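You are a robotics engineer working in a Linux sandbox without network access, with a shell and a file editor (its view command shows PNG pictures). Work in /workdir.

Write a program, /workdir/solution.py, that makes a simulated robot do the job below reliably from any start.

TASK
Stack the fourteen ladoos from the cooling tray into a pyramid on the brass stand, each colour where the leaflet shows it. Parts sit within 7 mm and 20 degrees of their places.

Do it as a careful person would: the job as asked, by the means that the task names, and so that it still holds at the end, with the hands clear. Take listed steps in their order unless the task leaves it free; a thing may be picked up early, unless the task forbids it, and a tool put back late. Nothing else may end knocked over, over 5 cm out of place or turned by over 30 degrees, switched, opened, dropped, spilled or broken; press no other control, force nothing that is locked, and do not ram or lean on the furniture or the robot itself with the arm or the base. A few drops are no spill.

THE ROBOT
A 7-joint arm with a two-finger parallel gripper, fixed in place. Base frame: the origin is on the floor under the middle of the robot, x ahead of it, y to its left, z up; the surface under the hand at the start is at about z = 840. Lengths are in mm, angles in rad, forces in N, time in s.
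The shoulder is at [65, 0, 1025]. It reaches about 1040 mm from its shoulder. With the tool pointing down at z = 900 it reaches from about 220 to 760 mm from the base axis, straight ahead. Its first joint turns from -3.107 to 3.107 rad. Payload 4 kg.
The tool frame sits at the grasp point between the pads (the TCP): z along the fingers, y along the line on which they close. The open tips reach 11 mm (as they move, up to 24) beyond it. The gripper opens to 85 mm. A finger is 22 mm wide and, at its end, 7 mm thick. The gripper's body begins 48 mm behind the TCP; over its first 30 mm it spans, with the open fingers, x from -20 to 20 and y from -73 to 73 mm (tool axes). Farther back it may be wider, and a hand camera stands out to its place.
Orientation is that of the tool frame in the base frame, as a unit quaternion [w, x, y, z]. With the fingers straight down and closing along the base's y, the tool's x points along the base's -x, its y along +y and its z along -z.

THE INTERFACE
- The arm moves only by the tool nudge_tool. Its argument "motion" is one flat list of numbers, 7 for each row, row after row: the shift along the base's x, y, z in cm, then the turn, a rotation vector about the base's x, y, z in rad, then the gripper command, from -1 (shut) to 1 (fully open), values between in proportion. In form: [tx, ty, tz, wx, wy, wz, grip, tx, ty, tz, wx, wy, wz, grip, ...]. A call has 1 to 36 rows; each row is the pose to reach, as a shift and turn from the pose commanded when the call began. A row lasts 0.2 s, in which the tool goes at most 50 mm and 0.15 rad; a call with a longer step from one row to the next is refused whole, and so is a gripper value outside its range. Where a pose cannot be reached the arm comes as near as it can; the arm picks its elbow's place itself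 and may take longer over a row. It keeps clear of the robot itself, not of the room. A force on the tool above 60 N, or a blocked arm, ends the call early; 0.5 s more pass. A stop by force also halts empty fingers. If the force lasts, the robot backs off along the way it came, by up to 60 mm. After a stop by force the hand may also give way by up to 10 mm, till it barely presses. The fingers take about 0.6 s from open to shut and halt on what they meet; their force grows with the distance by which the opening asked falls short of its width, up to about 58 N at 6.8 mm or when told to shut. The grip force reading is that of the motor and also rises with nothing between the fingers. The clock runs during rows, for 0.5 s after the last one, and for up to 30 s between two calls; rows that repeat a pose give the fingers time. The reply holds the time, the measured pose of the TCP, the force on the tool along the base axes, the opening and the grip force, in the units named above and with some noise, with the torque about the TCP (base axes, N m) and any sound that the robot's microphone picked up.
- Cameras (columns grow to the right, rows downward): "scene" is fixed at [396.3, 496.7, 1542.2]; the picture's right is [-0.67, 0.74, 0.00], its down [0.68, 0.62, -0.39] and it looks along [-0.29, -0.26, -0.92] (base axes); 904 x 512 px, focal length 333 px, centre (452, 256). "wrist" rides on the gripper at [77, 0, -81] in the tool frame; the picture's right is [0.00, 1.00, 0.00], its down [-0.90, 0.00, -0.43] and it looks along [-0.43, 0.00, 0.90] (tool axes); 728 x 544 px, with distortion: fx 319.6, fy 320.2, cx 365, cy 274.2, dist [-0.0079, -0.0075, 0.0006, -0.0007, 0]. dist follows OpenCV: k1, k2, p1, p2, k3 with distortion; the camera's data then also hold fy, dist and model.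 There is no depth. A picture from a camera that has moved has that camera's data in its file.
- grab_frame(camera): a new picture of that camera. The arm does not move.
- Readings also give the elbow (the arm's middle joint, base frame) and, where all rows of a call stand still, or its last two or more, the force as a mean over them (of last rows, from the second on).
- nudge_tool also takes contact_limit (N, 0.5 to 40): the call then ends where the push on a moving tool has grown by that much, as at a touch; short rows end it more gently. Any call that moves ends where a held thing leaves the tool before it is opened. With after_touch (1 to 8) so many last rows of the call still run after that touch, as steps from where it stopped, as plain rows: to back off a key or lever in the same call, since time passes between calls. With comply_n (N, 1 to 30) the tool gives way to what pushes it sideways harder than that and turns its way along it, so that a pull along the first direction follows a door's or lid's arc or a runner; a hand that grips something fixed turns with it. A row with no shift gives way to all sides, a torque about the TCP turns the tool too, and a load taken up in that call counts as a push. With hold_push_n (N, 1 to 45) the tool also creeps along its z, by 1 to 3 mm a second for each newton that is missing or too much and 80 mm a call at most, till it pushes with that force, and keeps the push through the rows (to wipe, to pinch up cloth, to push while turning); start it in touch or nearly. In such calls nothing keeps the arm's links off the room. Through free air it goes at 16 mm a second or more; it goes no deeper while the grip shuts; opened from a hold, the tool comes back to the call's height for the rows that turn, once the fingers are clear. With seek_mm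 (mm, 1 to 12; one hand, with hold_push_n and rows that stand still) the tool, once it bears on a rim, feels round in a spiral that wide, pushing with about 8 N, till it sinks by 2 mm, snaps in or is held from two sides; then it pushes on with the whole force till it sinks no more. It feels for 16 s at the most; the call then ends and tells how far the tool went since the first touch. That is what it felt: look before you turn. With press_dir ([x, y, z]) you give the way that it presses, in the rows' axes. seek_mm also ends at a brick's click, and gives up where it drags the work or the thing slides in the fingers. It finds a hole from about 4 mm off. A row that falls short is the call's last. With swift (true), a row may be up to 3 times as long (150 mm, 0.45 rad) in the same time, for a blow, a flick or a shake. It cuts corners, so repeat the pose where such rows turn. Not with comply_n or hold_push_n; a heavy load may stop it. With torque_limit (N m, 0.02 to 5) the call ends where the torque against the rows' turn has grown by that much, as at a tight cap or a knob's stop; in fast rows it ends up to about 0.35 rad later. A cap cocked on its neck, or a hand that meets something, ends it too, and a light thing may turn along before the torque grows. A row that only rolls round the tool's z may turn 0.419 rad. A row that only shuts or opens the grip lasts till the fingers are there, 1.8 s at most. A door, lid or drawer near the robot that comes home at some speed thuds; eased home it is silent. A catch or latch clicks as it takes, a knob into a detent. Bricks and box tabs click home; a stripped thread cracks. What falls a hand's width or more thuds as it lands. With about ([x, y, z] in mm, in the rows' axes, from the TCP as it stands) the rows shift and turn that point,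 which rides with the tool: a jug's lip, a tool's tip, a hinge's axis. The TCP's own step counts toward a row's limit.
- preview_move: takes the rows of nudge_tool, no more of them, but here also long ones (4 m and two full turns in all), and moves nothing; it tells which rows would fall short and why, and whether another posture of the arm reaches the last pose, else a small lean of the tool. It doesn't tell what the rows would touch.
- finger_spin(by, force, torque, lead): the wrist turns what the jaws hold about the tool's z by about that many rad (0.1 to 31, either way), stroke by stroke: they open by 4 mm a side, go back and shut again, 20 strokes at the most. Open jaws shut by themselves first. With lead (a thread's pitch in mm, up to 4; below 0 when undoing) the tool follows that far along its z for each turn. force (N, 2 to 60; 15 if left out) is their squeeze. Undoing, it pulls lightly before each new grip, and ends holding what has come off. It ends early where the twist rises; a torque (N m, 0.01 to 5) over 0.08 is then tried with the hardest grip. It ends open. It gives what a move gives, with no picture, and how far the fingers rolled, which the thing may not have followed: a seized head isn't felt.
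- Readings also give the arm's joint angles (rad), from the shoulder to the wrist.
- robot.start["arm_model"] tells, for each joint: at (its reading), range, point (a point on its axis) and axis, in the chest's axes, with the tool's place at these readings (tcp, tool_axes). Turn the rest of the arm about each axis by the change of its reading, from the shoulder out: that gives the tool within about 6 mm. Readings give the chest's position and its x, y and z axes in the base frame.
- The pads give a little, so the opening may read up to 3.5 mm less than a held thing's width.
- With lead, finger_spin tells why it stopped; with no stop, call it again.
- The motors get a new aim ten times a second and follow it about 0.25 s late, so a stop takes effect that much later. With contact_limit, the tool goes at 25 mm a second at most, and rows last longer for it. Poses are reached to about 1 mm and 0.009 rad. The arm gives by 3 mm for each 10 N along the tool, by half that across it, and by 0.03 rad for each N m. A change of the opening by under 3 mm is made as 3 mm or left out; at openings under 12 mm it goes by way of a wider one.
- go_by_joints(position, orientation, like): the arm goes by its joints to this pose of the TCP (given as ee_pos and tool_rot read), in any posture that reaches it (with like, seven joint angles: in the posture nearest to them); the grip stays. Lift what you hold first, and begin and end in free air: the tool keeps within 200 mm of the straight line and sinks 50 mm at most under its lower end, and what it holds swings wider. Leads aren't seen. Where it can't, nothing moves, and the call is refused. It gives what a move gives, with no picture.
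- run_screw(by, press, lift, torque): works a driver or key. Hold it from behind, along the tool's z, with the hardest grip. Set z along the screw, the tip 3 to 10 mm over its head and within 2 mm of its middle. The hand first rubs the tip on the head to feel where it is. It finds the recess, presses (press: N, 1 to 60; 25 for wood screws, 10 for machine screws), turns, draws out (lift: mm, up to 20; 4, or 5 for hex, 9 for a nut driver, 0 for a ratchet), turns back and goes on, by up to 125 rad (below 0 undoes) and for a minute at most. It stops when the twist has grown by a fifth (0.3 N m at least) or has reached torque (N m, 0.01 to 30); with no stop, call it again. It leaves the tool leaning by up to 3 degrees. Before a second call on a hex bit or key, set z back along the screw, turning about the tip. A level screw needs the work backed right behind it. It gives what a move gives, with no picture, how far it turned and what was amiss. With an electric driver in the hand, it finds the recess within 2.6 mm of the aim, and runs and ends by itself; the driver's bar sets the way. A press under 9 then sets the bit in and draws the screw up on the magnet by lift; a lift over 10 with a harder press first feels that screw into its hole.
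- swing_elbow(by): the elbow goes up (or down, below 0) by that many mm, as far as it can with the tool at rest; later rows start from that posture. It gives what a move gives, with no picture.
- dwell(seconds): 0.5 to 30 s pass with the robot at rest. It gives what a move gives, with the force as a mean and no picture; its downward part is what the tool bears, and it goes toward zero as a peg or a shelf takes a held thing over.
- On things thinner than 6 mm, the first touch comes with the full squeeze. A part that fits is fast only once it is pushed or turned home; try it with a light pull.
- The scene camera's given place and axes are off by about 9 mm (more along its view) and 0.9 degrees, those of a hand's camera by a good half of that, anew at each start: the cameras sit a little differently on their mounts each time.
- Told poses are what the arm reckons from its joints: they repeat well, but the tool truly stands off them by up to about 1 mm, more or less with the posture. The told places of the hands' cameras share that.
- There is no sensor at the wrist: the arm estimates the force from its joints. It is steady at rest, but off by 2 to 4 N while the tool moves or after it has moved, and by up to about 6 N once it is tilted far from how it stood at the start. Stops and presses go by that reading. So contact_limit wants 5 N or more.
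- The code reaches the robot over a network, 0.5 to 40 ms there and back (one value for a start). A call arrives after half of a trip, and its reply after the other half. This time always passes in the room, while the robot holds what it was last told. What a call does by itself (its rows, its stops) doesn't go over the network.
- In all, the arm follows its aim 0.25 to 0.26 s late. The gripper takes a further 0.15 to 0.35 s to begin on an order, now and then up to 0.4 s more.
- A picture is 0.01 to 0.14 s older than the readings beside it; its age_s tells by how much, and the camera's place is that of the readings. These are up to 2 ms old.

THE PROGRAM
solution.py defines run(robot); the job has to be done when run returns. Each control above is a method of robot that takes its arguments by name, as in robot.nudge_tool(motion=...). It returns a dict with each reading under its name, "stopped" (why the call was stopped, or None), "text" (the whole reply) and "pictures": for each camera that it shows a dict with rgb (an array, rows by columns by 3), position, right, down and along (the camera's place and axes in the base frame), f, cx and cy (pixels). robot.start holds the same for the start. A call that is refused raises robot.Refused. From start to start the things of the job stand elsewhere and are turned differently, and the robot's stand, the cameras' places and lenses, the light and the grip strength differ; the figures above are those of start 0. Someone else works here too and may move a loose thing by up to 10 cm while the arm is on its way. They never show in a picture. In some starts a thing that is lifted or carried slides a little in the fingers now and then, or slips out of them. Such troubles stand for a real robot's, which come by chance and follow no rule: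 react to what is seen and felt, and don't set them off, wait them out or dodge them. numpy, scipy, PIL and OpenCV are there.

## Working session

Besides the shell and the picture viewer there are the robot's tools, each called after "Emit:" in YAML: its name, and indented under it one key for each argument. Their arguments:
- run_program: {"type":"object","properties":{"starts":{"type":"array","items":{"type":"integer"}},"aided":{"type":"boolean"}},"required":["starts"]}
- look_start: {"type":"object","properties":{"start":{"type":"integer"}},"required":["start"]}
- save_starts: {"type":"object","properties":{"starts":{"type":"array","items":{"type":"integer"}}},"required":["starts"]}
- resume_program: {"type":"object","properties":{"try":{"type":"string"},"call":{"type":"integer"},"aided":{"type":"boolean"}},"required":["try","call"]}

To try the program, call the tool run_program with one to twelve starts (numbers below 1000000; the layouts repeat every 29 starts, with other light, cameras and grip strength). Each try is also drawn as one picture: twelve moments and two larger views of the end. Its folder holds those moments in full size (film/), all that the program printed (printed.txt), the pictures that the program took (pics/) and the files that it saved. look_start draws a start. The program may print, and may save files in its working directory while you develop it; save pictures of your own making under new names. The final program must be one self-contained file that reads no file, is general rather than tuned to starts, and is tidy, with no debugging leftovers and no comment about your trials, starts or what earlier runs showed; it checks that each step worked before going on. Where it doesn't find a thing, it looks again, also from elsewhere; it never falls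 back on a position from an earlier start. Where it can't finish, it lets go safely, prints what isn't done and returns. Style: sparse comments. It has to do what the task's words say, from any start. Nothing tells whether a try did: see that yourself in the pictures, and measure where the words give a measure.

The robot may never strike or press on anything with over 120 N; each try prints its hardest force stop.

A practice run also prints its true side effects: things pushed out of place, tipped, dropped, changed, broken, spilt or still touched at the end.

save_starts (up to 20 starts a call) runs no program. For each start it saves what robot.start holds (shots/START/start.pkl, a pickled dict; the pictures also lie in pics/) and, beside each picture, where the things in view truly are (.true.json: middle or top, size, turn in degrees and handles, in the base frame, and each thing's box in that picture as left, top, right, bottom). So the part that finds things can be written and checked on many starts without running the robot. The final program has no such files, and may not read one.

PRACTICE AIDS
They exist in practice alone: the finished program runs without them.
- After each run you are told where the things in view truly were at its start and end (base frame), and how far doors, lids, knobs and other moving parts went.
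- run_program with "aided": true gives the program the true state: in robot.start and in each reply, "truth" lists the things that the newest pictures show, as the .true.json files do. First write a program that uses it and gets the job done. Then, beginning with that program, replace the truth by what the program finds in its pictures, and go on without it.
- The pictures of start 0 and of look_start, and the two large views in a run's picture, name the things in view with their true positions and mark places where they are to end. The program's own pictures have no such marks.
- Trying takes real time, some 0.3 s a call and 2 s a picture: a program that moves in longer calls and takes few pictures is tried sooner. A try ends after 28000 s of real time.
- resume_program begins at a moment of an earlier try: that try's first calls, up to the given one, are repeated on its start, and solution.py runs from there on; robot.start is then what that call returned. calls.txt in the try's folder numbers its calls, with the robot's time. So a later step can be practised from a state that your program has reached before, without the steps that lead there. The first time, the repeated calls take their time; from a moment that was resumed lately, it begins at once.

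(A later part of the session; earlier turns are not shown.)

```bash
cd /workdir/dev && cat mk.sh && cat motion.py && cat job.py
```

```text
#!/bin/bash
cd /workdir/dev && cat motion.py vision.py job.py "$@" > ../solution.py && cd .. && python -c "import solution"
import itertools
from collections import Counter, namedtuple

import cv2
import numpy as np
from scipy.optimize import least_squares
from scipy.spatial.transform import Rotation

UP = np.array([0.0, 0.0, 1.0])
COUNTER = 840.0
RADIUS = 20.0
PITCH = 45.0
RISE = 23.8
TRAY_SEAT = COUNTER + 24
STAND_SEAT = COUNTER + 36
STAND_RIM = COUNTER + 18
CUP_RIM = COUNTER + 24.4
STAND_HALF = 78.0

# Openings. Asking for 2 mm under a ladoo's width sets off a squeeze that crushes it.
OPEN, HOLD, RELEASE = 54.0, 38.35, 46.0
TIP = 22.0
REACH = 700.0
TOUCH = 10.0

# The leaflet's steps: layer, row (+ is back), column (+ is left), kind.
LEAFLET = [
    (0, 1, 0, "besan"), (0, 1, -1, "date"), (0, 1, 1, "date"),
    (0, 0, 0, "besan"), (0, 0, -1, "besan"), (0, 0, 1, "besan"),
    (0, -1, 0, "besan"), (0, -1, -1, "date"), (0, -1, 1, "date"),
    (1, 0.5, -0.5, "besan"), (1, 0.5, 0.5, "coconut"),
    (1, -0.5, -0.5, "coconut"), (1, -0.5, 0.5, "besan"),
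    (2, 0, 0, "saffron"),
]
KINDS = [step[3] for step in LEAFLET]
LEVELS = [TRAY_SEAT, STAND_SEAT, STAND_SEAT + RISE, STAND_SEAT + 2 * RISE]


def turn(yaw):
    return Rotation.from_euler("z", yaw).as_matrix()


def attitude(heading, lean=0.0, roll=0.0):
    """Fingers down, camera towards the heading; a lean swings the tips that way."""
    return Rotation.from_euler("ZYX", [heading, -lean, np.pi + roll]).as_matrix()


def hand_boxes(opening):
    """The hand as boxes (low corner, high corner) in the tool frame."""
    pad = opening / 2
    tip = TIP - 0.15 * (opening - 40)
    return np.array([
        [[-11, pad, -16], [11, pad + 7, tip]], [[-11, -pad - 7, -16], [11, -pad, tip]],
        [[-10, pad, -16], [10, pad + 13, tip - 4]], [[-10, -pad - 13, -16], [10, -pad, tip - 4]],
        [[-20, -pad - 28, -45], [20, pad + 28, -16]],
        [[-20, -64, -70], [20, 64, -45]],
        [[-20, -71, -95], [20, 71, -70]],
        [[-56, -46, -330], [46, 46, -95]],
        [[60, -15, -112], [105, 15, -70]],
        [[35, -48, -175], [76, 48, -135]],
    ], float)


def hand_corners(pos, rot, opening):
    boxes = hand_boxes(opening)
    picks = np.array(list(itertools.product((0, 1), repeat=3)))
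    return boxes[:, picks, np.arange(3)].reshape(-1, 3) @ rot.T + pos


def hand_distance(pos, rot, opening, points):
    """The least distance between the hand and any of the points."""
    if not len(points):
        return np.inf
    boxes = hand_boxes(opening)
    local = ((np.asarray(points) - pos) @ rot)[:, None]
    outside = np.maximum(np.maximum(boxes[:, 0] - local, local - boxes[:, 1]), 0)
    return np.linalg.norm(outside, axis=2).min()


class Arm:
    def __init__(self, robot):
        self.robot = robot
        self.grip = robot.start["opening"]
        model = robot.start["arm_model"]
        self.shoulder = np.array(model["point"][0]) * [1, 1, 0] + robot.start["chest position"]
        self.hand_length = np.linalg.norm(np.subtract(model["tcp"], model["point"][5]))
        self.take(robot.start)

    def take(self, reply):
        self.reply = reply
        self.pos = np.array(reply["ee_pos"], float)
        self.rot = Rotation.from_quat(np.roll(reply["tool_rot"], -1)).as_matrix()
        self.aim, self.aim_rot = self.pos, self.rot

    def stretch(self, pos, rot):
        return np.linalg.norm(pos - rot[:, 2] * self.hand_length - self.shoulder)

    def unfold(self, pos, rot):
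        """Goes by the joints into the elbow-up posture that leaves the wrist room to turn."""
        azimuth = np.arctan2(*(pos - self.shoulder)[1::-1])
        self.take(self.robot.go_by_joints(
            position=pos.tolist(), orientation=np.roll(Rotation.from_matrix(rot).as_quat(), 1).tolist(),
            like=[float(azimuth), 0.35, 0, 1.4, 0, 1.4, 0]))

    def move(self, *legs, grip=None, touch=None):
        """Runs legs of (position, attitude, mm a row); false if the arm was stopped or fell short."""
        self.grip = self.grip if grip is None else grip
        poses, at, at_rot = [], self.aim, self.aim_rot
        for pos, rot, step in legs:
            swing = Rotation.from_matrix(rot @ at_rot.T).as_rotvec()
            rows = int(max(np.linalg.norm(pos - at) / step, np.linalg.norm(swing) / 0.13)) + 1
            for part in np.arange(1, rows + 1) / rows:
                poses.append((at + part * (pos - at), Rotation.from_rotvec(part * swing).as_matrix() @ at_rot))
            poses.append((pos, rot))
            at, at_rot = pos, rot
        poses = poses or [(at, at_rot)] * 4
        limit = {} if touch is None else {"contact_limit": touch}
        while poses:
            motion = []
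            while poses and len(motion) < 36 * 7:
                swing = Rotation.from_matrix(poses[0][1] @ self.aim_rot.T).as_rotvec()
                if np.linalg.norm(swing) > 2.8:
                    break
                at, at_rot = poses.pop(0)
                motion += [*(at - self.aim) / 10, *swing, min(1.0, self.grip / 42.5 - 1)]
            reply = self.robot.nudge_tool(motion=[float(x) for x in motion], **limit)
            self.take(reply)
            lag, twist = self.pos - at, Rotation.from_matrix(self.rot @ at_rot.T).as_rotvec()
            if reply["stopped"] or np.linalg.norm(lag) > 5 or np.linalg.norm(twist) > 0.05:
                return False
            # The commanded pose isn't told: keep its estimate tied to the readings.
            gain = 1.0 if np.linalg.norm(lag) > 3 else 0.25
            self.aim = at + gain * lag
            self.aim_rot = Rotation.from_rotvec(gain * twist).as_matrix() @ at_rot
        return True


def supports(step):
    layer, row, column, _ = LEAFLET[step]
    return {n for n, below in enumerate(LEAFLET)
            if below[0] == layer - 1 and abs(below[1] - row) == abs(below[2] - column) == 0.5}


def apart(a, b):
    return np.linalg.norm((a - b)[:2])


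def at_level(pos, z):
    return np.array([pos[0], pos[1], z])


class Job:
    def __init__(self, robot):
        self.robot, self.arm = robot, Arm(robot)
        self.mount = np.zeros(6)
        self.middle, self.yaw, self.side = None, 0.0, 1
        # The heading into the counter, and the wall's distance along the axis to its left.
        self.front, self.wall = 0.0, np.inf
        self.stacked, self.loose, self.nests = set(), [], []
        self.setbacks = 0

    @property
    def left(self):
        return turn(self.front)[:, 1]

    def place(self, step):
        layer, row, column, _ = LEAFLET[step]
        return np.array([row * PITCH, self.side * column * PITCH, STAND_SEAT + layer * RISE])

    def seat(self, step):
        return self.middle + turn(self.yaw) @ self.place(step)

    def on_stand(self, point):
        return abs((point - self.middle) @ turn(self.yaw))[:2].max() < STAND_HALF

    def things(self):
        """What the stand should bear, as (kind, place on the stand)."""
        cups = [("cup", at_level(self.place(step), CUP_RIM)) for step in range(9) if step not in self.stacked]
        return cups + [(KINDS[step], self.place(step)) for step in self.stacked]

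    def centres(self, but=None):
        known = [self.seat(step) for step in self.stacked] + [ladoo.centre for ladoo in self.loose]
        return [centre for centre in known if but is None or np.linalg.norm(centre - but) > 12]

    def missing(self):
        wanted = Counter(kind for step, kind in enumerate(KINDS) if step not in self.stacked)
        return wanted - Counter(ladoo.kind for ladoo in self.loose)

    def travel(self, pos, rot, headroom=56, step=45, grip=None):
        """Goes up, across and down, just high enough to pass over the ladoos."""
        start, start_rot = self.arm.aim, self.arm.aim_rot
        line = np.linspace(start, pos, 13)
        needs = headroom + np.array([max([TRAY_SEAT] + [c[2] for c in self.centres() if apart(c, point) < 105])
                                     for point in line])
        swing = Rotation.from_matrix(rot @ start_rot.T).as_rotvec()
        legs = [(at_level(start, needs[0]), start_rot, 20)] if start[2] < needs[0] - 3 else []
        climb = np.argmax(needs > max(needs[0], start[2]) + 3)
        if np.linalg.norm(swing) > 2.6:
            legs.append((at_level(line[6], max(needs.max(), line[6, 2])), attitude(self.front), step))
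        elif climb:
            on_way = Rotation.from_rotvec(swing * climb / 12).as_matrix() @ start_rot
            legs.append((at_level(line[climb], needs.max()), on_way, step))
        if pos[2] < needs.max() - 3:
            legs += [(at_level(pos, needs.max()), rot, step), (pos, rot, 15)]
        else:
            legs.append((pos, rot, step))
        return self.arm.move(*legs, grip=grip)

    def look(self):
        return View(self.robot.grab_frame(camera="wrist")["pictures"]["wrist"], self.mount)

    def look_at(self, target, distance=280):
        """Looks down on a point, from a little elsewhere after each setback."""
        sway = np.sin(2.4 * self.setbacks)
        poses = []
        for lean in np.radians([0, 10, 20, 30]):
            rot = attitude(self.front + 0.3 * sway, lean)
            pos = target - rot @ [50, 35 * sway, distance - 80]
            pos -= self.left * max(0, (hand_corners(pos, rot, OPEN) @ self.left).max() + 40 - self.wall)
            poses.append((max(0, self.arm.stretch(pos, rot) - REACH) + lean, pos, rot))
        self.travel(*min(poses, key=lambda pose: pose[0])[1:])
        return self.look()

    def spot_stand(self, pictures):
        """Finds the stand roughly, anywhere on the counter."""
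        yaws = np.radians(np.arange(0, 90, 5))
        score, middle, yaw = max((match_stand(View(picture), self.things(), (500, 100), 600, 4, yaws)
                                  for picture in pictures.values()), key=lambda match: match[0])
        if score < 0.45:
            return False
        azimuth = np.arctan2(middle[1], middle[0])
        self.middle, self.yaw = middle, azimuth + (yaw - azimuth + np.pi / 4) % (np.pi / 2) - np.pi / 4
        self.front = self.yaw
        return True

    def measure_stand(self):
        """Views the cups from three sides, which also calibrates the hand's camera."""
        arm = self.arm
        stations = (((-20, 20, 1080), 0), ((0, -30, 960), 90), ((-35, 0, 940), 0), ((0, 40, 960), -90))
        above = self.middle + turn(self.front) @ stations[0][0]
        out = (arm.pos - above) @ self.left
        if out > 100:
            arm.move((at_level(above + (arm.pos - above) * 100 / out, max(arm.pos[2], above[2])), arm.rot, 45))
        try:
            arm.unfold(above, attitude(self.front))
        except self.robot.Refused:
            arm.move((above, attitude(self.front), 40))
        seen = []
        for offset, heading in stations:
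            if seen:
                rot = attitude(self.front + np.radians(heading))
                arm.move((self.middle + turn(self.front) @ offset, rot, 45))
            view = self.look()
            yaws = self.yaw + np.radians(np.arange(-15, 16, 3))
            cups = sight_cups(view, *match_stand(view, self.things(), self.middle, 90, 3, yaws)[1:])
            if len(cups) < 7:
                return False
            seen.append((view, cups))
            mount, self.middle, self.yaw, error = calibrate(seen, self.middle, self.yaw)
            if error > 1:
                return False
        self.mount, self.front = mount, self.yaw
        self.side = square_corner([view for view, _ in seen], self.middle, self.yaw)
        return True

    def find_stand(self):
        pictures = self.robot.start["pictures"]
        for azimuth in (0.5, 0.1, 0.8, -0.3, 0.3):
            if self.spot_stand(pictures) and self.measure_stand():
                return True
            self.arm.move((at_level(self.arm.aim, 1130), self.arm.aim_rot, 40),
                          (turn(azimuth) @ [430, 0, 1130], self.arm.aim_rot, 40))
            pictures = {name: self.robot.grab_frame(camera=name)["pictures"][name] for name in ("scene", "wrist")}
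        return False

    def agreement(self, view, middle, yaw, held=None):
        """The share of what shows of the stand's cups and ladoos that has the right colour."""
        things = [(kind, middle + turn(yaw) @ place) for kind, place in self.things()]
        ladoos = [centre for kind, centre in things if kind != "cup"] + ([] if held is None else [held])
        right = [True]
        for kind, centre in things:
            axes = np.eye(3)[:2] if kind == "cup" else view.across(centre)
            points = centre + np.array([7, 14])[:, None, None] * (circle(12) @ axes)
            shown = view.shows(points, [other for other in ladoos if other is not centre], clear=True)
            right += list(kinds_of(view.colours(points))[shown] == kind)
        return np.mean(right)

    def follow_stand(self):
        """Looks down on the stand, and follows it if it has been moved."""
        for _ in range(4):
            view = self.look_at(self.middle + STAND_SEAT * UP)
            before = self.agreement(view, self.middle, self.yaw)
            if before > 0.92:
                break
            yaws = self.yaw + np.radians(np.arange(-44, 45, 2))
            score, middle, yaw = match_stand(view, self.things(), self.middle, 130, 2, yaws)
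            if score < 0.25 or self.agreement(view, middle, yaw) < before + 0.08:
                break
            self.middle, self.yaw = middle, yaw
        return view

    def seated(self, view, step):
        """Whether the right ladoo sits in a step's place; None if that is hidden."""
        seat = self.seat(step)
        ladoo = sight_ladoo(view, seat, 6, self.centres(but=seat))
        if ladoo.shown < 0.4:
            return None
        return (ladoo.kind == KINDS[step] and ladoo.outline > 0.4 and abs(ladoo.centre[2] - seat[2]) < 11
                and apart(view.at_height(ladoo.centre, seat[2]), seat) < 6.5)

    def at_rest(self, view, ladoo):
        """Sharpens a ladoo's range by the heights at which one can lie."""
        z, distance = ladoo.centre[2], np.linalg.norm(ladoo.centre - view.at)
        if self.on_stand(ladoo.centre):
            level = min(LEVELS[1:], key=lambda level: abs(level - z))
        else:
            level = TRAY_SEAT
        z = level if -0.016 * distance < z - level < 0.035 * distance else max(z, COUNTER + RADIUS)
        return ladoo._replace(centre=view.at_height(ladoo.centre, z))

    def find(self, view, levels):
        return [self.at_rest(view, ladoo) for ladoo in find_ladoos(view, levels)]

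    def note(self, ladoos):
        """Books ladoos as stacked or loose."""
        for ladoo in sorted(ladoos, key=lambda ladoo: ladoo.centre[2]):
            step = min(range(len(LEAFLET)), key=lambda step: np.linalg.norm(self.seat(step) - ladoo.centre))
            gap = self.seat(step) - ladoo.centre
            if ladoo.kind == KINDS[step] and np.linalg.norm(gap * [1, 1, 0.5]) < 7 and supports(step) <= self.stacked:
                self.stacked.add(step)
            elif all(np.linalg.norm(centre - ladoo.centre) > 25 for centre in self.centres()):
                self.loose.append(ladoo)

    def survey(self):
        """Finds out afresh what is stacked and where the other ladoos lie."""
        tray = self.nests or [self.middle]
        views = [self.follow_stand()]
        views.append(self.look_at(self.middle + turn(self.front) @ [5, 70, STAND_SEAT], 240))
        self.loose = []
        found = [self.find(view, LEVELS) for view in views]
        self.note(found[0] + found[1])
        for step in sorted(self.stacked, reverse=True):
            verdicts = [self.seated(view, step) for view in views]
            covered = any(step in supports(upper) for upper in self.stacked)
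            if not covered and False in verdicts and True not in verdicts:
                self.stacked.remove(step)
        self.note(found[1] + found[0])
        for beside, ahead in itertools.product((True, False), (10, 170, -150)):
            if not self.missing():
                break
            tray = self.nests or [ladoo.centre for ladoo in self.loose] or tray
            across = (np.mean(tray, axis=0) - self.middle) @ self.left if beside else -70
            views.append(self.look_at(self.middle + turn(self.front) @ [ahead, across, TRAY_SEAT]))
            self.note(self.find(views[-1], LEVELS[:2]))
        return views

    def first_survey(self):
        """Also learns the tray's places and where the wall beyond them stands."""
        self.wall = self.middle @ self.left + 330
        views = self.survey()
        self.nests = [at_level(ladoo.centre, TRAY_SEAT) for ladoo in self.loose if not self.on_stand(ladoo.centre)]
        if self.nests:
            outer = max(self.nests, key=lambda nest: nest @ self.left)
            gaps = [wall_gap(view, outer, self.front) for view in views]
            if not any(gaps):
                gaps = [wall_gap(self.look_at(outer), outer, self.front)]
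            self.wall = outer @ self.left + min(filter(None, gaps), default=55)

    def plan_set_down(self, target, hold, turning=True):
        """The merit, pose and heading for letting go at a place with the fingers clear."""
        others, plans = self.centres(but=target), []
        base = self.yaw + np.round((self.front - self.yaw) / (np.pi / 4)) * np.pi / 4
        headings = np.radians([0, -45, 45, -90, 90] if self.on_stand(target) else [0, -45, -90])
        now = np.arctan2(*(self.arm.rot[:, 0] @ turn(base))[1::-1])
        for heading in headings if turning else [min(headings, key=lambda heading: abs(heading - now))]:
            rot = attitude(base + heading)
            for drop in np.arange(0.5, 12, 0.5):
                pos = target + drop * UP - rot @ hold
                room = min(hand_distance(pos, rot, opening, others) for opening in (40, RELEASE)) - RADIUS
                merit = min(room, 4) - 0.6 * drop - 0.3 * abs(heading - now + 0.1) - self.strain(pos, rot) / 100
                plans.append((merit, pos, rot, heading))
        return max(plans, key=lambda plan: plan[0])

    def strain(self, pos, rot):
        """The cost of a pose near the wall or at the end of the arm's reach."""
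        gap = self.wall - (hand_corners(pos, rot, OPEN) @ self.left).max()
        stretch = max(self.arm.stretch(point, rot) for point in (pos, pos + 60 * UP, pos - 70 * rot[:, 2]))
        return max(0, 25 - gap) ** 2 + max(0, stretch - REACH) ** 2

    def plan_grasp(self, centre, holds, heading):
        """The cost, hold, attitude and opening for taking a ladoo with the hand clear."""
        others, plans = self.centres(but=centre), []
        if not self.on_stand(centre):
            rim = STAND_HALF * circle(48) / abs(circle(48)).max(1, keepdims=True)
            others += list(np.column_stack([rim, np.full(48, STAND_RIM - RADIUS)]) @ turn(self.yaw).T + self.middle)
        others = [other for other in others if apart(other, centre) < 150]
        heading += 0.6 * np.sin(2.4 * self.setbacks)
        for swing, lean, roll in itertools.product(range(-90, 91, 15), (-10, 0, 10, 15, 20, 25, 30), (0, -8, 8)):
            rot = attitude(self.front + np.radians(swing), np.radians(lean), np.radians(roll))
            cost = (lean / 6) ** 2 + (roll / 2) ** 2 + ((np.radians(swing) - heading) / 0.7) ** 2
            cost += self.strain(centre - rot @ holds[0], rot)
            for hold, opening in itertools.product(holds, (OPEN, RELEASE)):
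                room = hand_distance(centre - rot @ hold, rot, opening, others) - RADIUS
                tight = 2 * max(0, 9 - room) ** 2 + 100 * max(0, 2 - room) ** 2
                plans.append((cost + tight + 3 * (OPEN - opening), hold, rot, opening))
        return min(plans, key=lambda plan: plan[0])

    def confirm(self, view, ladoo, slack):
        """The ladoo as this view shows it, None if it isn't there."""
        for slack in (slack, 3):
            seen = sight_ladoo(view, ladoo.centre, slack, self.centres(but=ladoo.centre))
            ladoo = ladoo._replace(centre=self.at_rest(view, seen).centre)
        return ladoo if seen.kind == ladoo.kind and seen.outline > 0.45 and seen.purity > 0.6 else None

    def pick(self, ladoo, holds, heading):
        """Takes a ladoo and tells where it sits in the tool frame, None if that failed."""
        arm = self.arm
        self.loose = [other for other in self.loose if other is not ladoo]
        for _ in range(3):
            cost, hold, rot, opening = self.plan_grasp(ladoo.centre, holds, heading)
            if cost > 1500:
                return None
            hover = ladoo.centre - rot @ (hold + [0, 0, 70])
            if np.linalg.norm(hover - arm.pos) < 10 and np.allclose(rot, arm.rot, atol=0.03) and opening == arm.grip:
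                break
            if not self.travel(hover, rot, grip=opening):
                return None
            view = self.look()
            ladoo = self.confirm(view, ladoo, 10)
            if ladoo is None:
                return None
            self.note(other for other in self.find(view, LEVELS[:1]) if 30 < apart(other.centre, ladoo.centre) < 62)
        pos = ladoo.centre - rot @ hold
        if arm.move((pos - 35 * rot[:, 2], rot, 18)) and arm.move((pos, rot, 5), touch=TOUCH):
            ladoo = self.confirm(self.look(), ladoo, 6)
            if ladoo is not None:
                pos = ladoo.centre - rot @ hold
                if np.linalg.norm((pos - arm.pos) @ rot * [0.5, 1, 0.5]) > 1.3:
                    arm.move((pos, rot, 3), touch=TOUCH)
                if np.linalg.norm(pos - arm.pos) < 4:
                    arm.move(grip=HOLD)
                    return (ladoo.centre - arm.pos) @ arm.rot * [1, 0, 1]
        arm.move((arm.aim - 50 * rot[:, 2], rot, 15))
        return None

    def in_hand(self, view, kind, hold):
        """Where the ladoo sits in the tool frame now, None if it is gone."""
        arm = self.arm
        spread = arm.reply["opening"] - HOLD
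        for slack in (12, 3):
            ladoo = sight_ladoo(view, arm.pos + arm.rot @ hold, slack, held=True)
            seen = (ladoo.centre - arm.pos) @ arm.rot
            if ladoo.kind != kind or ladoo.outline < 0.3 or abs(seen[1]) > 5:
                return hold if spread > 0.9 else None
            hold = seen * [1, 0, 1]
        return hold if ladoo.outline > (0.4 if spread > 0.25 else 0.6) else None

    def let_go(self):
        self.arm.move(grip=RELEASE)
        self.arm.move((self.arm.aim + 45 * UP, self.arm.aim_rot, 15))

    def free_nest(self):
        free = [nest for nest in self.nests if all(apart(nest, centre) > 55 for centre in self.centres())]
        return min(free, key=lambda nest: apart(nest, self.middle), default=None)

    def deliver(self, kind, hold, target):
        """Sets the held ladoo down at the target, else back on the tray; true for the first."""
        arm = self.arm
        for attempt in range(3):
            _, pos, rot, _ = self.plan_set_down(target, hold)
            arrived = self.travel(pos + 28 * UP, rot, headroom=52 + hold[2], step=30)
            view = self.look()
            hold = self.in_hand(view, kind, hold)
            if hold is None:
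                self.let_go()
                return False
            held = arm.pos + arm.rot @ hold
            if arrived and (not self.on_stand(target) or self.agreement(view, self.middle, self.yaw, held) > 0.7):
                _, pos, rot, _ = self.plan_set_down(target, hold, turning=False)
                if arm.move((at_level(pos, arm.aim[2]), rot, 15)):
                    arm.move((pos + 8 * UP, rot, 5), (pos, rot, 3), touch=TOUCH)
                if np.linalg.norm(arm.pos - pos) < 8 or "left the tool" in str(arm.reply["stopped"]):
                    self.let_go()
                    if not self.on_stand(target):
                        self.loose.append(Ladoo(kind, target))
                    return attempt == 0
            target = self.free_nest()
            if target is None:
                break
        self.put_down()
        return False

    def put_down(self):
        """Lowers what the hand holds onto whatever is under it."""
        self.arm.move((at_level(self.arm.aim, TRAY_SEAT + TIP - 7), self.arm.aim_rot, 4), touch=6)
        self.let_go()

    def clear(self, ladoo):
        """Takes a misplaced ladoo off the stand."""
        nest = self.free_nest()
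        holds = [np.array([x, 0, TIP - depth]) for x in (0, 4, -4) for depth in (5, 3.5)]
        hold = None if nest is None else self.pick(ladoo, holds, 0)
        return hold is not None and self.deliver(ladoo.kind, hold, nest)

    def stack(self, ladoo, step):
        seat = self.seat(step)
        depths = (5, 6, 7.5) if ladoo.centre[2] == TRAY_SEAT else (5,)
        holds = [np.array([x, 0, TIP - depth]) for x in (0, 4) for depth in depths]
        hold = max(holds, key=lambda hold: self.plan_set_down(seat, hold)[0] - hold @ [0.3, 0, 0.55])
        hold = self.pick(ladoo, [hold], self.plan_set_down(seat, hold)[3])
        if hold is None or not self.deliver(ladoo.kind, hold, seat):
            return False
        view = self.look_at(self.middle + STAND_SEAT * UP, 215)
        if not self.seated(view, step):
            return False
        self.stacked.add(step)
        return self.agreement(view, self.middle, self.yaw) > 0.9

    def advance(self):
        """Moves one ladoo; false if something was amiss."""
        astray = [ladoo for ladoo in self.loose if self.on_stand(ladoo.centre)]
        if astray:
            self.clear(max(astray, key=lambda ladoo: ladoo.centre[2]))
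            return False
        for step, kind in enumerate(KINDS):
            ladoos = sorted((ladoo for ladoo in self.loose if ladoo.kind == kind),
                            key=lambda ladoo: (round(ladoo.outline, 1) < 0.7, apart(ladoo.centre, self.middle)))
            if ladoos and step not in self.stacked and supports(step) <= self.stacked:
                return self.stack(ladoos[0], step)
        return False

    def work(self):
        if not self.find_stand():
            print("The brass stand was not found.")
            return
        self.first_survey()
        while len(self.stacked) < len(LEAFLET) and self.setbacks < 15:
            if not self.advance():
                self.setbacks += 1
                self.survey()
        self.travel(self.middle + turn(self.front) @ [-80, 0, 1080], attitude(self.front))


def run(robot):
    job = Job(robot)
    try:
        job.work()
    except robot.Refused as refusal:
        print("The robot refused a move:", refusal)
        if job.arm.grip == HOLD:
            job.put_down()
    undone = [f"{kind} in layer {LEAFLET[step][0] + 1}" for step, kind in enumerate(KINDS) if step not in job.stacked]
    print("Not stacked: " + ", ".join(undone) if undone else "The pyramid is complete.")
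```

```bash
cd /workdir/dev && cat vision.py && cat hooks.py && cat ed.py && cat logs.py
```

```text
# Green over red, blue over red, log of red.
COLOURS = {
    "besan": (0.82, 0.37, 5.0), "date": (0.63, 0.42, 4.3), "saffron": (0.54, 0.12, 5.1),
    "coconut": (0.99, 0.98, 5.1), "cup": (1.37, 1.19, 4.7), "dark": (0.99, 1.0, 3.5),
}
Ladoo = namedtuple("Ladoo", "kind centre outline purity shown", defaults=(1.0, 1.0, 1.0))


def unit(vectors):
    return vectors / np.linalg.norm(vectors, axis=-1, keepdims=True)


def circle(count):
    angles = np.arange(count) * 2 * np.pi / count
    return np.stack([np.cos(angles), np.sin(angles)], -1)


def grid(centre, span, step, z):
    steps = np.arange(-span, span + step / 2, step)
    x, y = np.meshgrid(steps, steps, indexing="ij")
    return np.dstack([x + centre[0], y + centre[1], np.full(x.shape, z)])


def lookup(image, pixels):
    flat = pixels.reshape(-1, pixels.shape[-2], 2).astype(np.float32)
    values = cv2.remap(image, flat, None, cv2.INTER_LINEAR, borderValue=0)
    return values.reshape(pixels.shape[:-1] + image.shape[2:])


def balanced(rgb):
    """Takes out the colour cast, going by the greyish pixels."""
    pixels = rgb[::4, ::4].reshape(-1, 3) + 1
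    ratios = pixels / pixels[:, 1:2]
    grey = (abs(ratios - 1).max(1) < 0.25) & (pixels[:, 1] > 30) & (pixels.max(1) < 230)
    return rgb / np.median(ratios[grey], axis=0) if grey.any() else rgb


class View:
    """A picture with its camera; the mount error is a shift and turn in camera axes."""

    def __init__(self, picture, mount=np.zeros(6)):
        self.rgb = balanced(cv2.GaussianBlur(picture["rgb"].astype(np.float32), (0, 0), 0.7))
        self.focal = np.array([picture["f"], picture.get("fy", picture["f"])])
        self.middle = np.array([picture["cx"], picture["cy"]])
        self.dist = picture.get("dist", np.zeros(5))
        self.told_at = np.array(picture["position"], float)
        self.told_axes = np.array([picture["right"], picture["down"], picture["along"]], float)
        self.fingers = int(picture["cy"] + 0.1 * picture["f"])
        self.remount(mount)
        dy, dx = np.gradient(np.log(self.rgb + 12), axis=(0, 1))
        tensor = np.dstack([(dx * dx - dy * dy).sum(2), 2 * (dx * dy).sum(2), (dx * dx + dy * dy).sum(2)])
        tensor = cv2.GaussianBlur(tensor, (0, 0), 1.3)
        self.grain = tensor[..., :2] / (tensor[..., 2:] + 0.001)

    def remount(self, mount):
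        self.at = self.told_at + mount[:3] @ self.told_axes
        self.axes = Rotation.from_rotvec(mount[3:]).as_matrix() @ self.told_axes

    def distort(self, flat):
        k1, k2, p1, p2, k3 = self.dist
        x, y = flat[..., 0], flat[..., 1]
        r = np.minimum(x * x + y * y, 4)
        scale = 1 + r * (k1 + r * (k2 + r * k3))
        return np.stack([x * scale + 2 * p1 * x * y + p2 * (r + 2 * x * x),
                         y * scale + 2 * p2 * x * y + p1 * (r + 2 * y * y)], -1)

    def project(self, points):
        local = (points - self.at) @ self.axes.T
        return self.distort(local[..., :2] / np.maximum(local[..., 2:], 1)) * self.focal + self.middle

    def rays(self, pixels):
        flat = wanted = (pixels - self.middle) / self.focal
        for _ in range(4):
            flat = flat + wanted - self.distort(flat)
        return unit(flat @ self.axes[:2] + self.axes[2])

    def shows(self, points, ladoos=(), clear=False):
        """Which points lie in the picture, behind none of the ladoos and, if asked, clear of the fingers."""
        pixels = self.project(points)
        limit = (self.rgb.shape[1] - 2, self.fingers if clear else self.rgb.shape[0] - 2)
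        shown = ((pixels > 1) & (pixels < limit)).all(-1)
        distance = np.linalg.norm(points - self.at, axis=-1)
        for centre in ladoos:
            along = (points - self.at) @ (centre - self.at) / distance
            shown &= (along > distance) | (np.sum((centre - self.at) ** 2) - along ** 2 > (RADIUS + 2) ** 2)
        return shown

    def colours(self, points):
        return lookup(self.rgb, self.project(points))

    def at_height(self, points, z):
        """Slides points along their lines of sight to a height."""
        sight = points - self.at
        return self.at + sight * (z - self.at[2]) / np.minimum(sight[..., 2:], -1e-3)

    def across(self, points):
        """Two axes square to each line of sight, the first to the picture's right."""
        sight = unit(points - self.at)
        down = unit(np.cross(sight, self.axes[0]))
        return np.stack([np.cross(down, sight), down], -2)

    def outline(self, centres, count):
        """How well edges run along the outlines of ladoos, -1 to 1 at points all round."""
        distance = np.linalg.norm(centres - self.at, axis=-1, keepdims=True)
        size = RADIUS / np.sqrt(1 - (RADIUS / np.maximum(distance, 40)) ** 2)
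        axes = self.across(centres)
        rim = np.array([self.project(centres + size * (way @ axes)) for way in circle(count)])
        tangent = np.roll(rim, 1, 0) - np.roll(rim, -1, 0)
        doubled = 2 * np.arctan2(tangent[..., 1], tangent[..., 0])
        grain = lookup(self.grain, rim)
        return -grain[..., 0] * np.cos(doubled) - grain[..., 1] * np.sin(doubled)


def kinds_of(colours):
    red, green, blue = np.moveaxis(np.maximum(colours, 1), -1, 0)
    found = np.stack([green / red, blue / red, np.log(red)], -1)[..., None, :]
    gaps = np.linalg.norm((found - list(COLOURS.values())) * [10, 7, 2], axis=-1)
    return np.array(list(COLOURS))[gaps.argmin(-1)]


def sight_ladoo(view, guess, slack, others=(), held=False):
    """Fits a ladoo's outline within slack mm of a guess; its size gives the range."""
    centre, ring = guess, circle(72)
    used = view.shows(centre + RADIUS * ring @ view.across(centre), others)
    if held:
        used &= abs(ring[:, 1]) > 0.55
    if used.sum() < 12:
        return Ladoo("hidden", guess, 0.0, 0.0, 0.0)
    ring, spokes = ring[used], np.arange(used.sum())
    for slack in (slack, 1.0):
        axes, distance = view.across(centre), np.linalg.norm(centre - view.at)
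        size = RADIUS / np.sqrt(1 - (RADIUS / distance) ** 2)
        radii = np.arange(2, size + slack + 4, 0.2)
        points = centre + radii[:, None, None] * (ring @ axes)
        logs = np.log(view.colours(points) + 12)
        tone = np.dstack([logs.mean(2), 2 * (logs[..., 0] - logs[..., 1]), logs[..., 2] - logs[..., 1]])
        pixel = distance / view.focal[0]
        edge = np.linalg.norm(np.gradient(tone, radii, axis=0), axis=2) * pixel * view.shows(points)
        core = np.median(tone[(radii > 8) & (radii < 16)], axis=(0, 1))
        inside = np.roll(tone, int(2.5 * pixel / 0.2) + 1, 0)
        edge *= np.exp(-(np.linalg.norm((inside - core)[..., 1:], axis=2) / 0.45) ** 2)
        merit = cv2.GaussianBlur((edge / (edge + 0.05)).astype(np.float32), (1, 0), 0.1, sigmaY=1.5)

        steps = np.arange(-slack, slack + 0.01, max(0.25, slack / 12))
        tries = np.array(list(itertools.product(steps, steps, np.arange(-1.2, 1.3, 0.3))))
        tries = tries[np.linalg.norm(tries[:, :2], axis=1) <= slack]
        along = tries[:, :2] @ ring.T
        reach = along + np.sqrt((size + tries[:, 2:]) ** 2 - (tries[:, :2] ** 2).sum(1)[:, None] + along ** 2)
        score = merit[np.round((reach - 2) / 0.2).astype(int), spokes].mean(1) - 0.02 * tries[:, 2] ** 2
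        best = tries[score.argmax()]
        origin, centre = centre, centre + best[:2] @ axes

    peaks = (edge * np.exp(-((radii[:, None] - reach[score.argmax()]) / 1.2) ** 2)).argmax(0)
    weight = edge[peaks, spokes] / (edge[peaks, spokes] + 0.03)
    terms = np.column_stack([ring, np.ones(len(ring))])
    for _ in range(6):
        trust = weight / (1 + ((radii[peaks] - size - terms @ best) / 0.5) ** 2)
        best = np.linalg.solve(terms.T * trust @ terms + np.diag([0.1, 0.1, 1]),
                               terms.T @ (trust * (radii[peaks] - size)))
    centre = view.at + unit(origin + best[:2] @ axes - view.at) * RADIUS * np.hypot(1, distance / (size + best[2] - 0.1))
    face = centre + np.array([6, 10, 13, 15, 17])[:, None, None] * (ring @ axes)
    kinds = kinds_of(view.colours(face)[view.shows(face, others)])
    kind = max(COLOURS, key=list(kinds).count)
    purity = np.sum(kinds == kind) / max(len(kinds), 1)
    return Ladoo(kind, centre, view.outline(centre, 72)[used].mean(), purity, used.mean())


def find_ladoos(view, levels):
    """All ladoos that lie in plain sight at about these heights."""
    rays = view.rays(np.dstack(np.meshgrid(np.arange(0, view.rgb.shape[1], 3), np.arange(0, view.fingers, 3))))
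    spots = []
    for z in levels:
        centres = view.at_height(view.at + rays, z)
        near = np.linalg.norm(centres - view.at, axis=2) < 450
        score = (view.outline(centres, 24).mean(0) * near).astype(np.float32)
        peaks = (score > 0.35) & (score == cv2.dilate(score, np.ones((7, 7))))
        spots += zip(score[peaks], centres[peaks])
    found = []
    for _, spot in sorted(spots, key=lambda spot: -spot[0]):
        if any(np.linalg.norm(view.at_height(ladoo.centre, spot[2]) - spot) < 12 for ladoo in found):
            continue
        ladoo = sight_ladoo(view, spot, 3)
        if ladoo.kind in KINDS and ladoo.outline > 0.58 and ladoo.purity > 0.7 and ladoo.shown > 0.85:
            found.append(ladoo)
    return found


def match_stand(view, things, centre, span, step, yaws):
    """The best score, middle and yaw for a stand that bears these (kind, place) things."""
    radii = np.linalg.norm(grid((0, 0), 28, step, 0.0), axis=2)
    disc, ring = radii < 18, (radii > 20) & (radii < 26)
    kernel = (disc / disc.sum() - 0.6 * ring / ring.sum()).astype(np.float32)
    maps = {}
    for z in {place[2] for _, place in things}:
        kinds = kinds_of(view.colours(grid(centre, span + 72, step, z)))
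        for kind in {kind for kind, place in things if place[2] == z}:
            maps[kind, z] = cv2.filter2D((kinds == kind).astype(np.float32), -1, kernel)
    count, best = 2 * span // step + 1, (-1, None, None)
    for yaw in yaws:
        score = np.zeros((count, count), np.float32)
        for kind, place in things:
            row, column = ((turn(yaw) @ place)[:2] + 72 + span) / step
            score += cv2.getRectSubPix(maps[kind, place[2]], (count, count), (column, row)) / len(things)
        if score.max() > best[0]:
            cell = np.unravel_index(score.argmax(), score.shape)
            best = (score.max(), np.append(np.add(centre[:2], np.multiply(cell, step)) - span, 0), yaw)
    return best


def sight_cups(view, middle, yaw):
    """The stand's empty cups, as pairs of place on the stand and pixel."""
    points = grid((0, 0), 90, 0.5, CUP_RIM) @ turn(yaw).T + middle
    rgb = view.colours(points)
    green = (rgb[..., 1] - rgb[..., 0]) / (rgb.sum(2) + 30)
    level = 0.4 * np.median(green[green > 0.02]) if (green > 0.02).any() else 1
    mask = cv2.morphologyEx((green > level).astype(np.uint8), cv2.MORPH_OPEN, np.ones((5, 5)))
    shown = cv2.erode(view.shows(points).astype(np.uint8), np.ones((5, 5)), borderValue=0)
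    cups = []
    for contour in cv2.findContours(mask, cv2.RETR_EXTERNAL, cv2.CHAIN_APPROX_NONE)[0]:
        moments = cv2.moments(contour)
        if not 3000 < moments["m00"] < 6200 or cv2.minEnclosingCircle(contour)[1] ** 2 > 0.42 * moments["m00"]:
            continue
        spot = np.array([moments["m01"], moments["m10"]]) / moments["m00"] / 2 - 90
        if shown[contour[:, 0, 1], contour[:, 0, 0]].all() and abs(spot).max() < 1.4 * PITCH:
            pixel = view.project(turn(yaw) @ np.append(spot, CUP_RIM) + middle)
            cups.append((np.append(np.round(spot / PITCH) * PITCH, CUP_RIM), pixel))
    return cups


def calibrate(seen, middle, yaw):
    """Fits the camera's mount and the stand's pose to cups seen from several sides."""
    def misses(x):
        out = [x[:3] / 20, x[3:6] / 0.04]
        for view, cups in seen:
            view.remount(x[:6])
            for place, pixel in cups:
                point = turn(x[8]) @ place + [x[6], x[7], 0]
                out.append((view.project(point) - pixel) * np.linalg.norm(point - view.at) / view.focal)
        return np.concatenate(out)

    fit = least_squares(misses, np.r_[np.zeros(6), middle[:2], yaw], loss="soft_l1",
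                        x_scale=[1, 1, 1, 0.01, 0.01, 0.01, 1, 1, 0.01])
    return fit.x[:6], np.append(fit.x[6:8], 0), fit.x[8], misses(fit.x)[6:].std()


def wall_gap(view, ladoo, front):
    """How far left of a ladoo the dark counter meets the pale wall, if that shows."""
    along, out = np.meshgrid(np.arange(-400, 400, 5.0), np.arange(50, 150, 2.0), indexing="ij")
    points = np.dstack([along, out, np.full(out.shape, COUNTER - ladoo[2])]) @ turn(front).T + ladoo
    light, shown = np.log(view.colours(points).mean(2) + 12), view.shows(points, clear=True)
    both = shown[:, 4:] & shown[:, :-4]
    rise = ((light[:, 4:] - light[:, :-4] > 0.25) & both).sum(0) / np.maximum(both.sum(0), 25)
    return out[0, 3 + np.argmax(rise > 0.5)] if rise.max() > 0.5 else None


def square_corner(views, middle, yaw):
    """1 if the stand's one square corner is front left or back right, else -1."""
    corner = np.array([[76.5, 73.5], [76.5, 75], [76.5, 76.5], [75, 76.5], [73.5, 76.5]])
    brass = []
    for signs in ((-1, 1), (1, -1), (1, 1), (-1, -1)):
        points = np.column_stack([corner * signs, np.full(5, STAND_RIM)]) @ turn(yaw).T + middle
        rgb = np.array([view.colours(points) for view in views])
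        brass.append(np.median(((rgb[..., 0] - rgb[..., 2]) / (rgb.sum(2) + 30)).mean(1)))
    return -1 if max(brass[2:]) > max(brass[:2]) + 0.08 else 1


import pickle,time,traceback
LOG=[]; TR={}
def _lad(tr): return [([k for k in COLOURS if k in t['name']][0],np.array(t['centre'])) for t in tr if t['name'].endswith('ladoo')]
def _look(s):
    r=s.robot.grab_frame(camera='wrist'); p=dict(r['pictures']['wrist']); v=View(p,s.mount); p['png']=cv2.imencode('.png',p.pop('rgb'))[1]
    tag='/'.join(f.name for f in traceback.extract_stack()[-4:-1] if f.name not in('w','work','advance'))
    LOG.append(dict(tag=tag,pic=p,truth=r.get('truth'),pos=s.arm.pos,rot=s.arm.rot,opening=s.arm.reply['opening'],t=s.arm.reply['time_s'],mount=s.mount,middle=s.middle,yaw=s.yaw,stacked=set(s.stacked),loose=[tuple(l) for l in s.loose]))
    return v
Job.look=_look
def _f(x):
    if isinstance(x,Ladoo): return '%s%s o%.2f p%.2f'%(x.kind,x.centre.round(1),x.outline,x.purity)
    if isinstance(x,np.ndarray): return str(x.round(1))
    if isinstance(x,(float,np.floating)): return '%.2f'%x
    return str(x)
TRACE=[]
def _wrap(name,show,loud=lambda s,a,r:False):
    f=getattr(Job,name)
    def w(s,*a,**k):
        r=f(s,*a,**k); line='[%d t%.0f] %s %s'%(len(LOG)-1,s.arm.reply['time_s'],name,show(s,a,r)); TRACE.append(line)
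        if loud(s,a,r): print(line)
        return r
    setattr(Job,name,w)
_wrap('measure_stand',lambda s,a,r:'%s %s %s %.1f side %d'%(r,s.mount[:3].round(1),s.middle.round(1),np.degrees(s.yaw),s.side),lambda s,a,r:not r or s.side<0)
_wrap('survey',lambda s,a,r:'views %d stacked %s loose %d missing %s astray %s'%(len(r),sorted(s.stacked),len(s.loose),dict(s.missing()),[_f(l) for l in s.loose if l.centre[2]!=TRAY_SEAT or(s.nests and min(apart(l.centre,n) for n in s.nests)>6)]),lambda s,a,r:s.setbacks or len(s.loose)!=14)
_wrap('first_survey',lambda s,a,r:'wall %.0f nests %d'%(s.wall-s.middle@s.left,len(s.nests)),lambda s,a,r:abs(s.wall-s.middle@s.left-398)>6 or len(s.nests)!=14)
_wrap('confirm',lambda s,a,r:_f(a[1])+' -> '+_f(r),lambda s,a,r:r is None)
_wrap('plan_grasp',lambda s,a,r:'cost %.0f hold %s open %d %s'%(r[0],r[1],r[3],np.round(Rotation.from_matrix(turn(-s.front)@r[2]).as_euler('ZYX',degrees=True))),lambda s,a,r:r[0]>150)
_wrap('pick',lambda s,a,r:_f(r)+' open %.1f f %.1f'%(s.arm.reply['opening'],s.arm.reply['grasp_force']),lambda s,a,r:r is None)
_wrap('in_hand',lambda s,a,r:'%s %s -> %s open %.1f'%(a[1],_f(a[2]),_f(r),s.arm.reply['opening']),lambda s,a,r:r is None or np.linalg.norm(r-a[2])>3.5)
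_wrap('agreement',lambda s,a,r:_f(r),lambda s,a,r:r<.9)
_wrap('seated',lambda s,a,r:'%d %s'%(a[1],r),lambda s,a,r:r is False and not s.setbacks)
_wrap('deliver',lambda s,a,r:_f(r),lambda s,a,r:not r)
_mv=Arm.move
def _move(s,*l,**k):
    r=_mv(s,*l,**k)
    if not r: print('[%d t%.0f] STOP'%(len(LOG)-1,s.reply['time_s']),s.reply['stopped'],s.pos,s.reply['wrist_force'],l[-1][0].round(1) if l else '')
    elif l and np.linalg.norm(s.pos-l[-1][0])>3: print('[%d] short'%len(LOG),s.pos,l[-1][0].round(1))
    return r
Arm.move=_move
_run=run
def run(robot):
    t0=time.process_time()
    try: _run(robot)
    finally: pickle.dump(LOG,open('log.pkl','wb')); open('trace.txt','w').write('\n'.join(TRACE)); print('cpu',round(time.process_time()-t0),'pics',len(LOG))
def ed(f,*pairs):
    s=open(f).read()
    for a,b in zip(pairs[::2],pairs[1::2]):
        assert s.count(a)==1,(s.count(a),a)
        s=s.replace(a,b)
    open(f,'w').write(s)
def cut(f,a,b,new=''):
    s=open(f).read(); i=s.index(a); j=s.index(b,i); open(f,'w').write(s[:i]+new+s[j:])
import pickle,numpy as np,cv2,glob
from PIL import Image
def load(run):
    L=pickle.load(open(f'/workdir/runs/{run}/log.pkl','rb'))
    for e in L: e['pic']['rgb']=cv2.imdecode(e['pic']['png'],1)
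    return L
def sheet(ims,nc,out='/workdir/dev/v.png',sc=1,names=None):
    ims=[cv2.resize(np.ascontiguousarray(i),None,fx=sc,fy=sc,interpolation=cv2.INTER_AREA if sc<1 else cv2.INTER_CUBIC) for i in ims]
    ims=[i if i.ndim==3 else np.dstack([i]*3) for i in ims]
    ims=[cv2.resize(i,ims[0].shape[1::-1]) for i in ims]
    if names:
        for i,n in zip(ims,names): cv2.putText(i,str(n),(4,16),0,.55,(255,0,255),2)
    while len(ims)%nc: ims.append(ims[0]*0)
    Image.fromarray(np.vstack([np.hstack(ims[k:k+nc]) for k in range(0,len(ims),nc)]).astype(np.uint8)).save(out)
```

```bash
cd /workdir && ls runs | tail -20; ls runs/017_start18; grep -n "pick " runs/017_start*/trace.txt | awk '{print $1,$2,$(NF-2),$(NF)}' | tr '\n' ';' | cut -c1-5000; echo; grep -n -B3 -A6 "left the tool" runs/017_start18/calls.txt | cut -c1-300
```

```text
014_start0
014_start15
014_start16
014_start17
014_start22
014_start26
015_start1
015_start10
015_start11
015_start2
015_start3
015_start4
015_start6
015_start9
016_start13
016_start26
017_start18
017_start19
017_start24
017_start26
calls.txt
film
film.png
log.pkl
pics
printed.txt
solution.py
trace.txt
runs/017_start18/trace.txt:12:[11 t42] 39.6 3.8;runs/017_start18/trace.txt:24:[16 t62] 39.3 0.5;runs/017_start18/trace.txt:34:[20 t84] 38.8 1.8;runs/017_start18/trace.txt:46:[25 t107] 39.6 3.0;runs/017_start18/trace.txt:56:[29 t126] 39.6 4.6;runs/017_start18/trace.txt:66:[33 t146] 39.6 2.2;runs/017_start18/trace.txt:76:[37 t166] 39.6 4.3;runs/017_start18/trace.txt:86:[41 t186] 38.8 2.1;runs/017_start18/trace.txt:96:[45 t207] 39.3 1.5;runs/017_start18/trace.txt:106:[49 t229] 47.9 0.0;runs/017_start18/trace.txt:118:[54 t250] 40.0 5.0;runs/017_start18/trace.txt:130:[59 t274] 40.0 4.8;runs/017_start18/trace.txt:140:[63 t295] 40.0 5.4;runs/017_start18/trace.txt:150:[67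 t316] 40.0 5.5;runs/017_start19/trace.txt:9:[9 t39] 39.5 4.0;runs/017_start19/trace.txt:19:[13 t58] 39.2 0.9;runs/017_start19/trace.txt:29:[17 t80] 38.8 2.0;runs/017_start19/trace.txt:39:[21 t102] 39.5 3.6;runs/017_start19/trace.txt:49:[25 t122] 39.5 4.8;runs/017_start19/trace.txt:59:[29 t143] 39.5 2.5;runs/017_start19/trace.txt:69:[33 t164] 39.5 4.0;runs/017_start19/trace.txt:79:[37 t184] 39.2 1.2;runs/017_start19/trace.txt:91:[42 t207] 38.8 1.6;runs/017_start19/trace.txt:101:[46 t228] 40.0 4.7;runs/017_start19/trace.txt:113:[51 t251] 40.0 5.5;runs/017_start19/trace.txt:125:[56 t276] 40.0 5.9;runs/017_start19/trace.txt:135:[60 t297] 40.0 5.7;runs/017_start19/trace.txt:145:[64 t318] 40.0 5.7;runs/017_start24/trace.txt:9:[9 t38] 39.6 3.6;runs/017_start24/trace.txt:19:[13 t57] 39.3 0.6;runs/017_start24/trace.txt:29:[17 t79] 38.8 2.1;runs/017_start24/trace.txt:39:[21 t101] 39.6 2.8;runs/017_start24/trace.txt:49:[25 t120] 39.6 4.6;runs/017_start24/trace.txt:59:[29 t140] 39.6 1.9;runs/017_start24/trace.txt:69:[33 t161] 39.6 3.7;runs/017_start24/trace.txt:79:[37 t183] 39.3 0.8;runs/017_start24/trace.txt:89:[41 t204] 38.8 1.9;runs/017_start24/trace.txt:99:[45 t226] 40.0 3.9;runs/017_start24/trace.txt:111:[50 t252] 40.0 4.9;runs/017_start24/trace.txt:121:[54 t276] 40.0 5.2;runs/017_start24/trace.txt:131:[58 t297] 40.0 4.8;runs/017_start24/trace.txt:141:[62 t319] 40.0 5.5;runs/017_start26/trace.txt:9:[9 t37] 39.6 3.7;runs/017_start26/trace.txt:19:[13 t56] 38.9 1.6;runs/017_start26/trace.txt:29:[17 t80] 39.2 0.9;runs/017_start26/trace.txt:39:[21 t101] 39.6 2.6;runs/017_start26/trace.txt:51:[26 t122] 39.6 3.4;runs/017_start26/trace.txt:61:[30 t143] 39.6 4.0;runs/017_start26/trace.txt:71:[34 t165] 39.6 1.7;runs/017_start26/trace.txt:81:[38 t185] 38.9 1.2;runs/017_start26/trace.txt:91:[42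 t207] 39.2 0.8;runs/017_start26/trace.txt:101:[46 t229] 40.0 2.3;runs/017_start26/trace.txt:111:[50 t253] 40.0 3.9;runs/017_start26/trace.txt:121:[54 t276] 40.0 4.2;runs/017_start26/trace.txt:133:[59 t300] 40.0 4.2;runs/017_start26/trace.txt:143:[63 t322] 40.0 4.3;
```

```bash
cd /workdir && cat runs/017_start18/printed.txt; sed -n 100,122p runs/017_start18/trace.txt; grep -n -E " 2(2[5-9]|3[0-3])\.[0-9]" runs/017_start18/calls.txt | cut -c1-260; head -5 runs/017_start18/calls.txt | cut -c1-200
```

```text
[49 t229] STOP stopped in row 4: the held thing left the tool; the commanded pose is now the measured one [334.3 627.4 880.5] [0.7, 0.5, -0.3] 
The pyramid is complete.
cpu 17 pics 70
[47 t221] seated 8 True
[47 t221] agreement 1.00
[47 t221] plan_grasp cost 7 hold [ 0.  0. 17.] open 54 [ 30. -15. 180.]
[48 t223] confirm besan[336.2 631.7 864. ] o0.87 p1.00 -> besan[335.3 631.4 864. ] o0.87 p1.00
[48 t223] plan_grasp cost 7 hold [ 0.  0. 17.] open 54 [ 30. -15. 180.]
[49 t227] confirm besan[335.3 631.4 864. ] o0.87 p1.00 -> besan[334.9 631.6 864. ] o0.87 p1.00
[49 t229] pick [-0.1 -0.  17. ] open 47.9 f 0.0
[50 t233] in_hand besan [-0.1 -0.  17. ] -> [ 0.9  0.  16.6] open 40.0
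[50 t233] agreement 0.97
[50 t239] deliver True
[51 t240] seated 9 True
[51 t240] agreement 1.00
[51 t240] plan_grasp cost 1 hold [ 0.  0. 17.] open 54 [-45.   0. 180.]
[52 t243] confirm coconut[253.8 524.  864. ] o0.69 p1.00 -> coconut[252.3 524.  864. ] o0.69 p1.00
[52 t243] plan_grasp cost 1 hold [ 0.  0. 17.] open 54 [-60.   0. 180.]
[53 t245] confirm coconut[252.3 524.  864. ] o0.69 p1.00 -> coconut[252.4 524.  864. ] o0.69 p1.00
[53 t245] plan_grasp cost 1 hold [ 0.  0. 17.] open 54 [-60.   0. 180.]
[54 t248] confirm coconut[252.4 524.  864. ] o0.69 p1.00 -> coconut[252.2 524.1 864. ] o0.69 p1.00
[54 t250] pick [-0.5  0.  17.2] open 40.0 f 5.0
[55 t255] in_hand coconut [-0.5  0.  17.2] -> [-0.5 -0.  17.5] open 40.0
[55 t255] agreement 1.00
[55 t261] deliver True
[56 t265] seated 10 True
155:155 226.7 s nudge_tool
156:156 226.7 s grab_frame
157:157 228.8 s nudge_tool
158:158 232.9 s nudge_tool
159:159 232.9 s grab_frame
160:160 233.9 s nudge_tool
1 2.3 s nudge_tool
2 9.3 s go_by_joints
3 9.3 s grab_frame
4 12.7 s nudge_tool
5 12.7 s grab_frame
```

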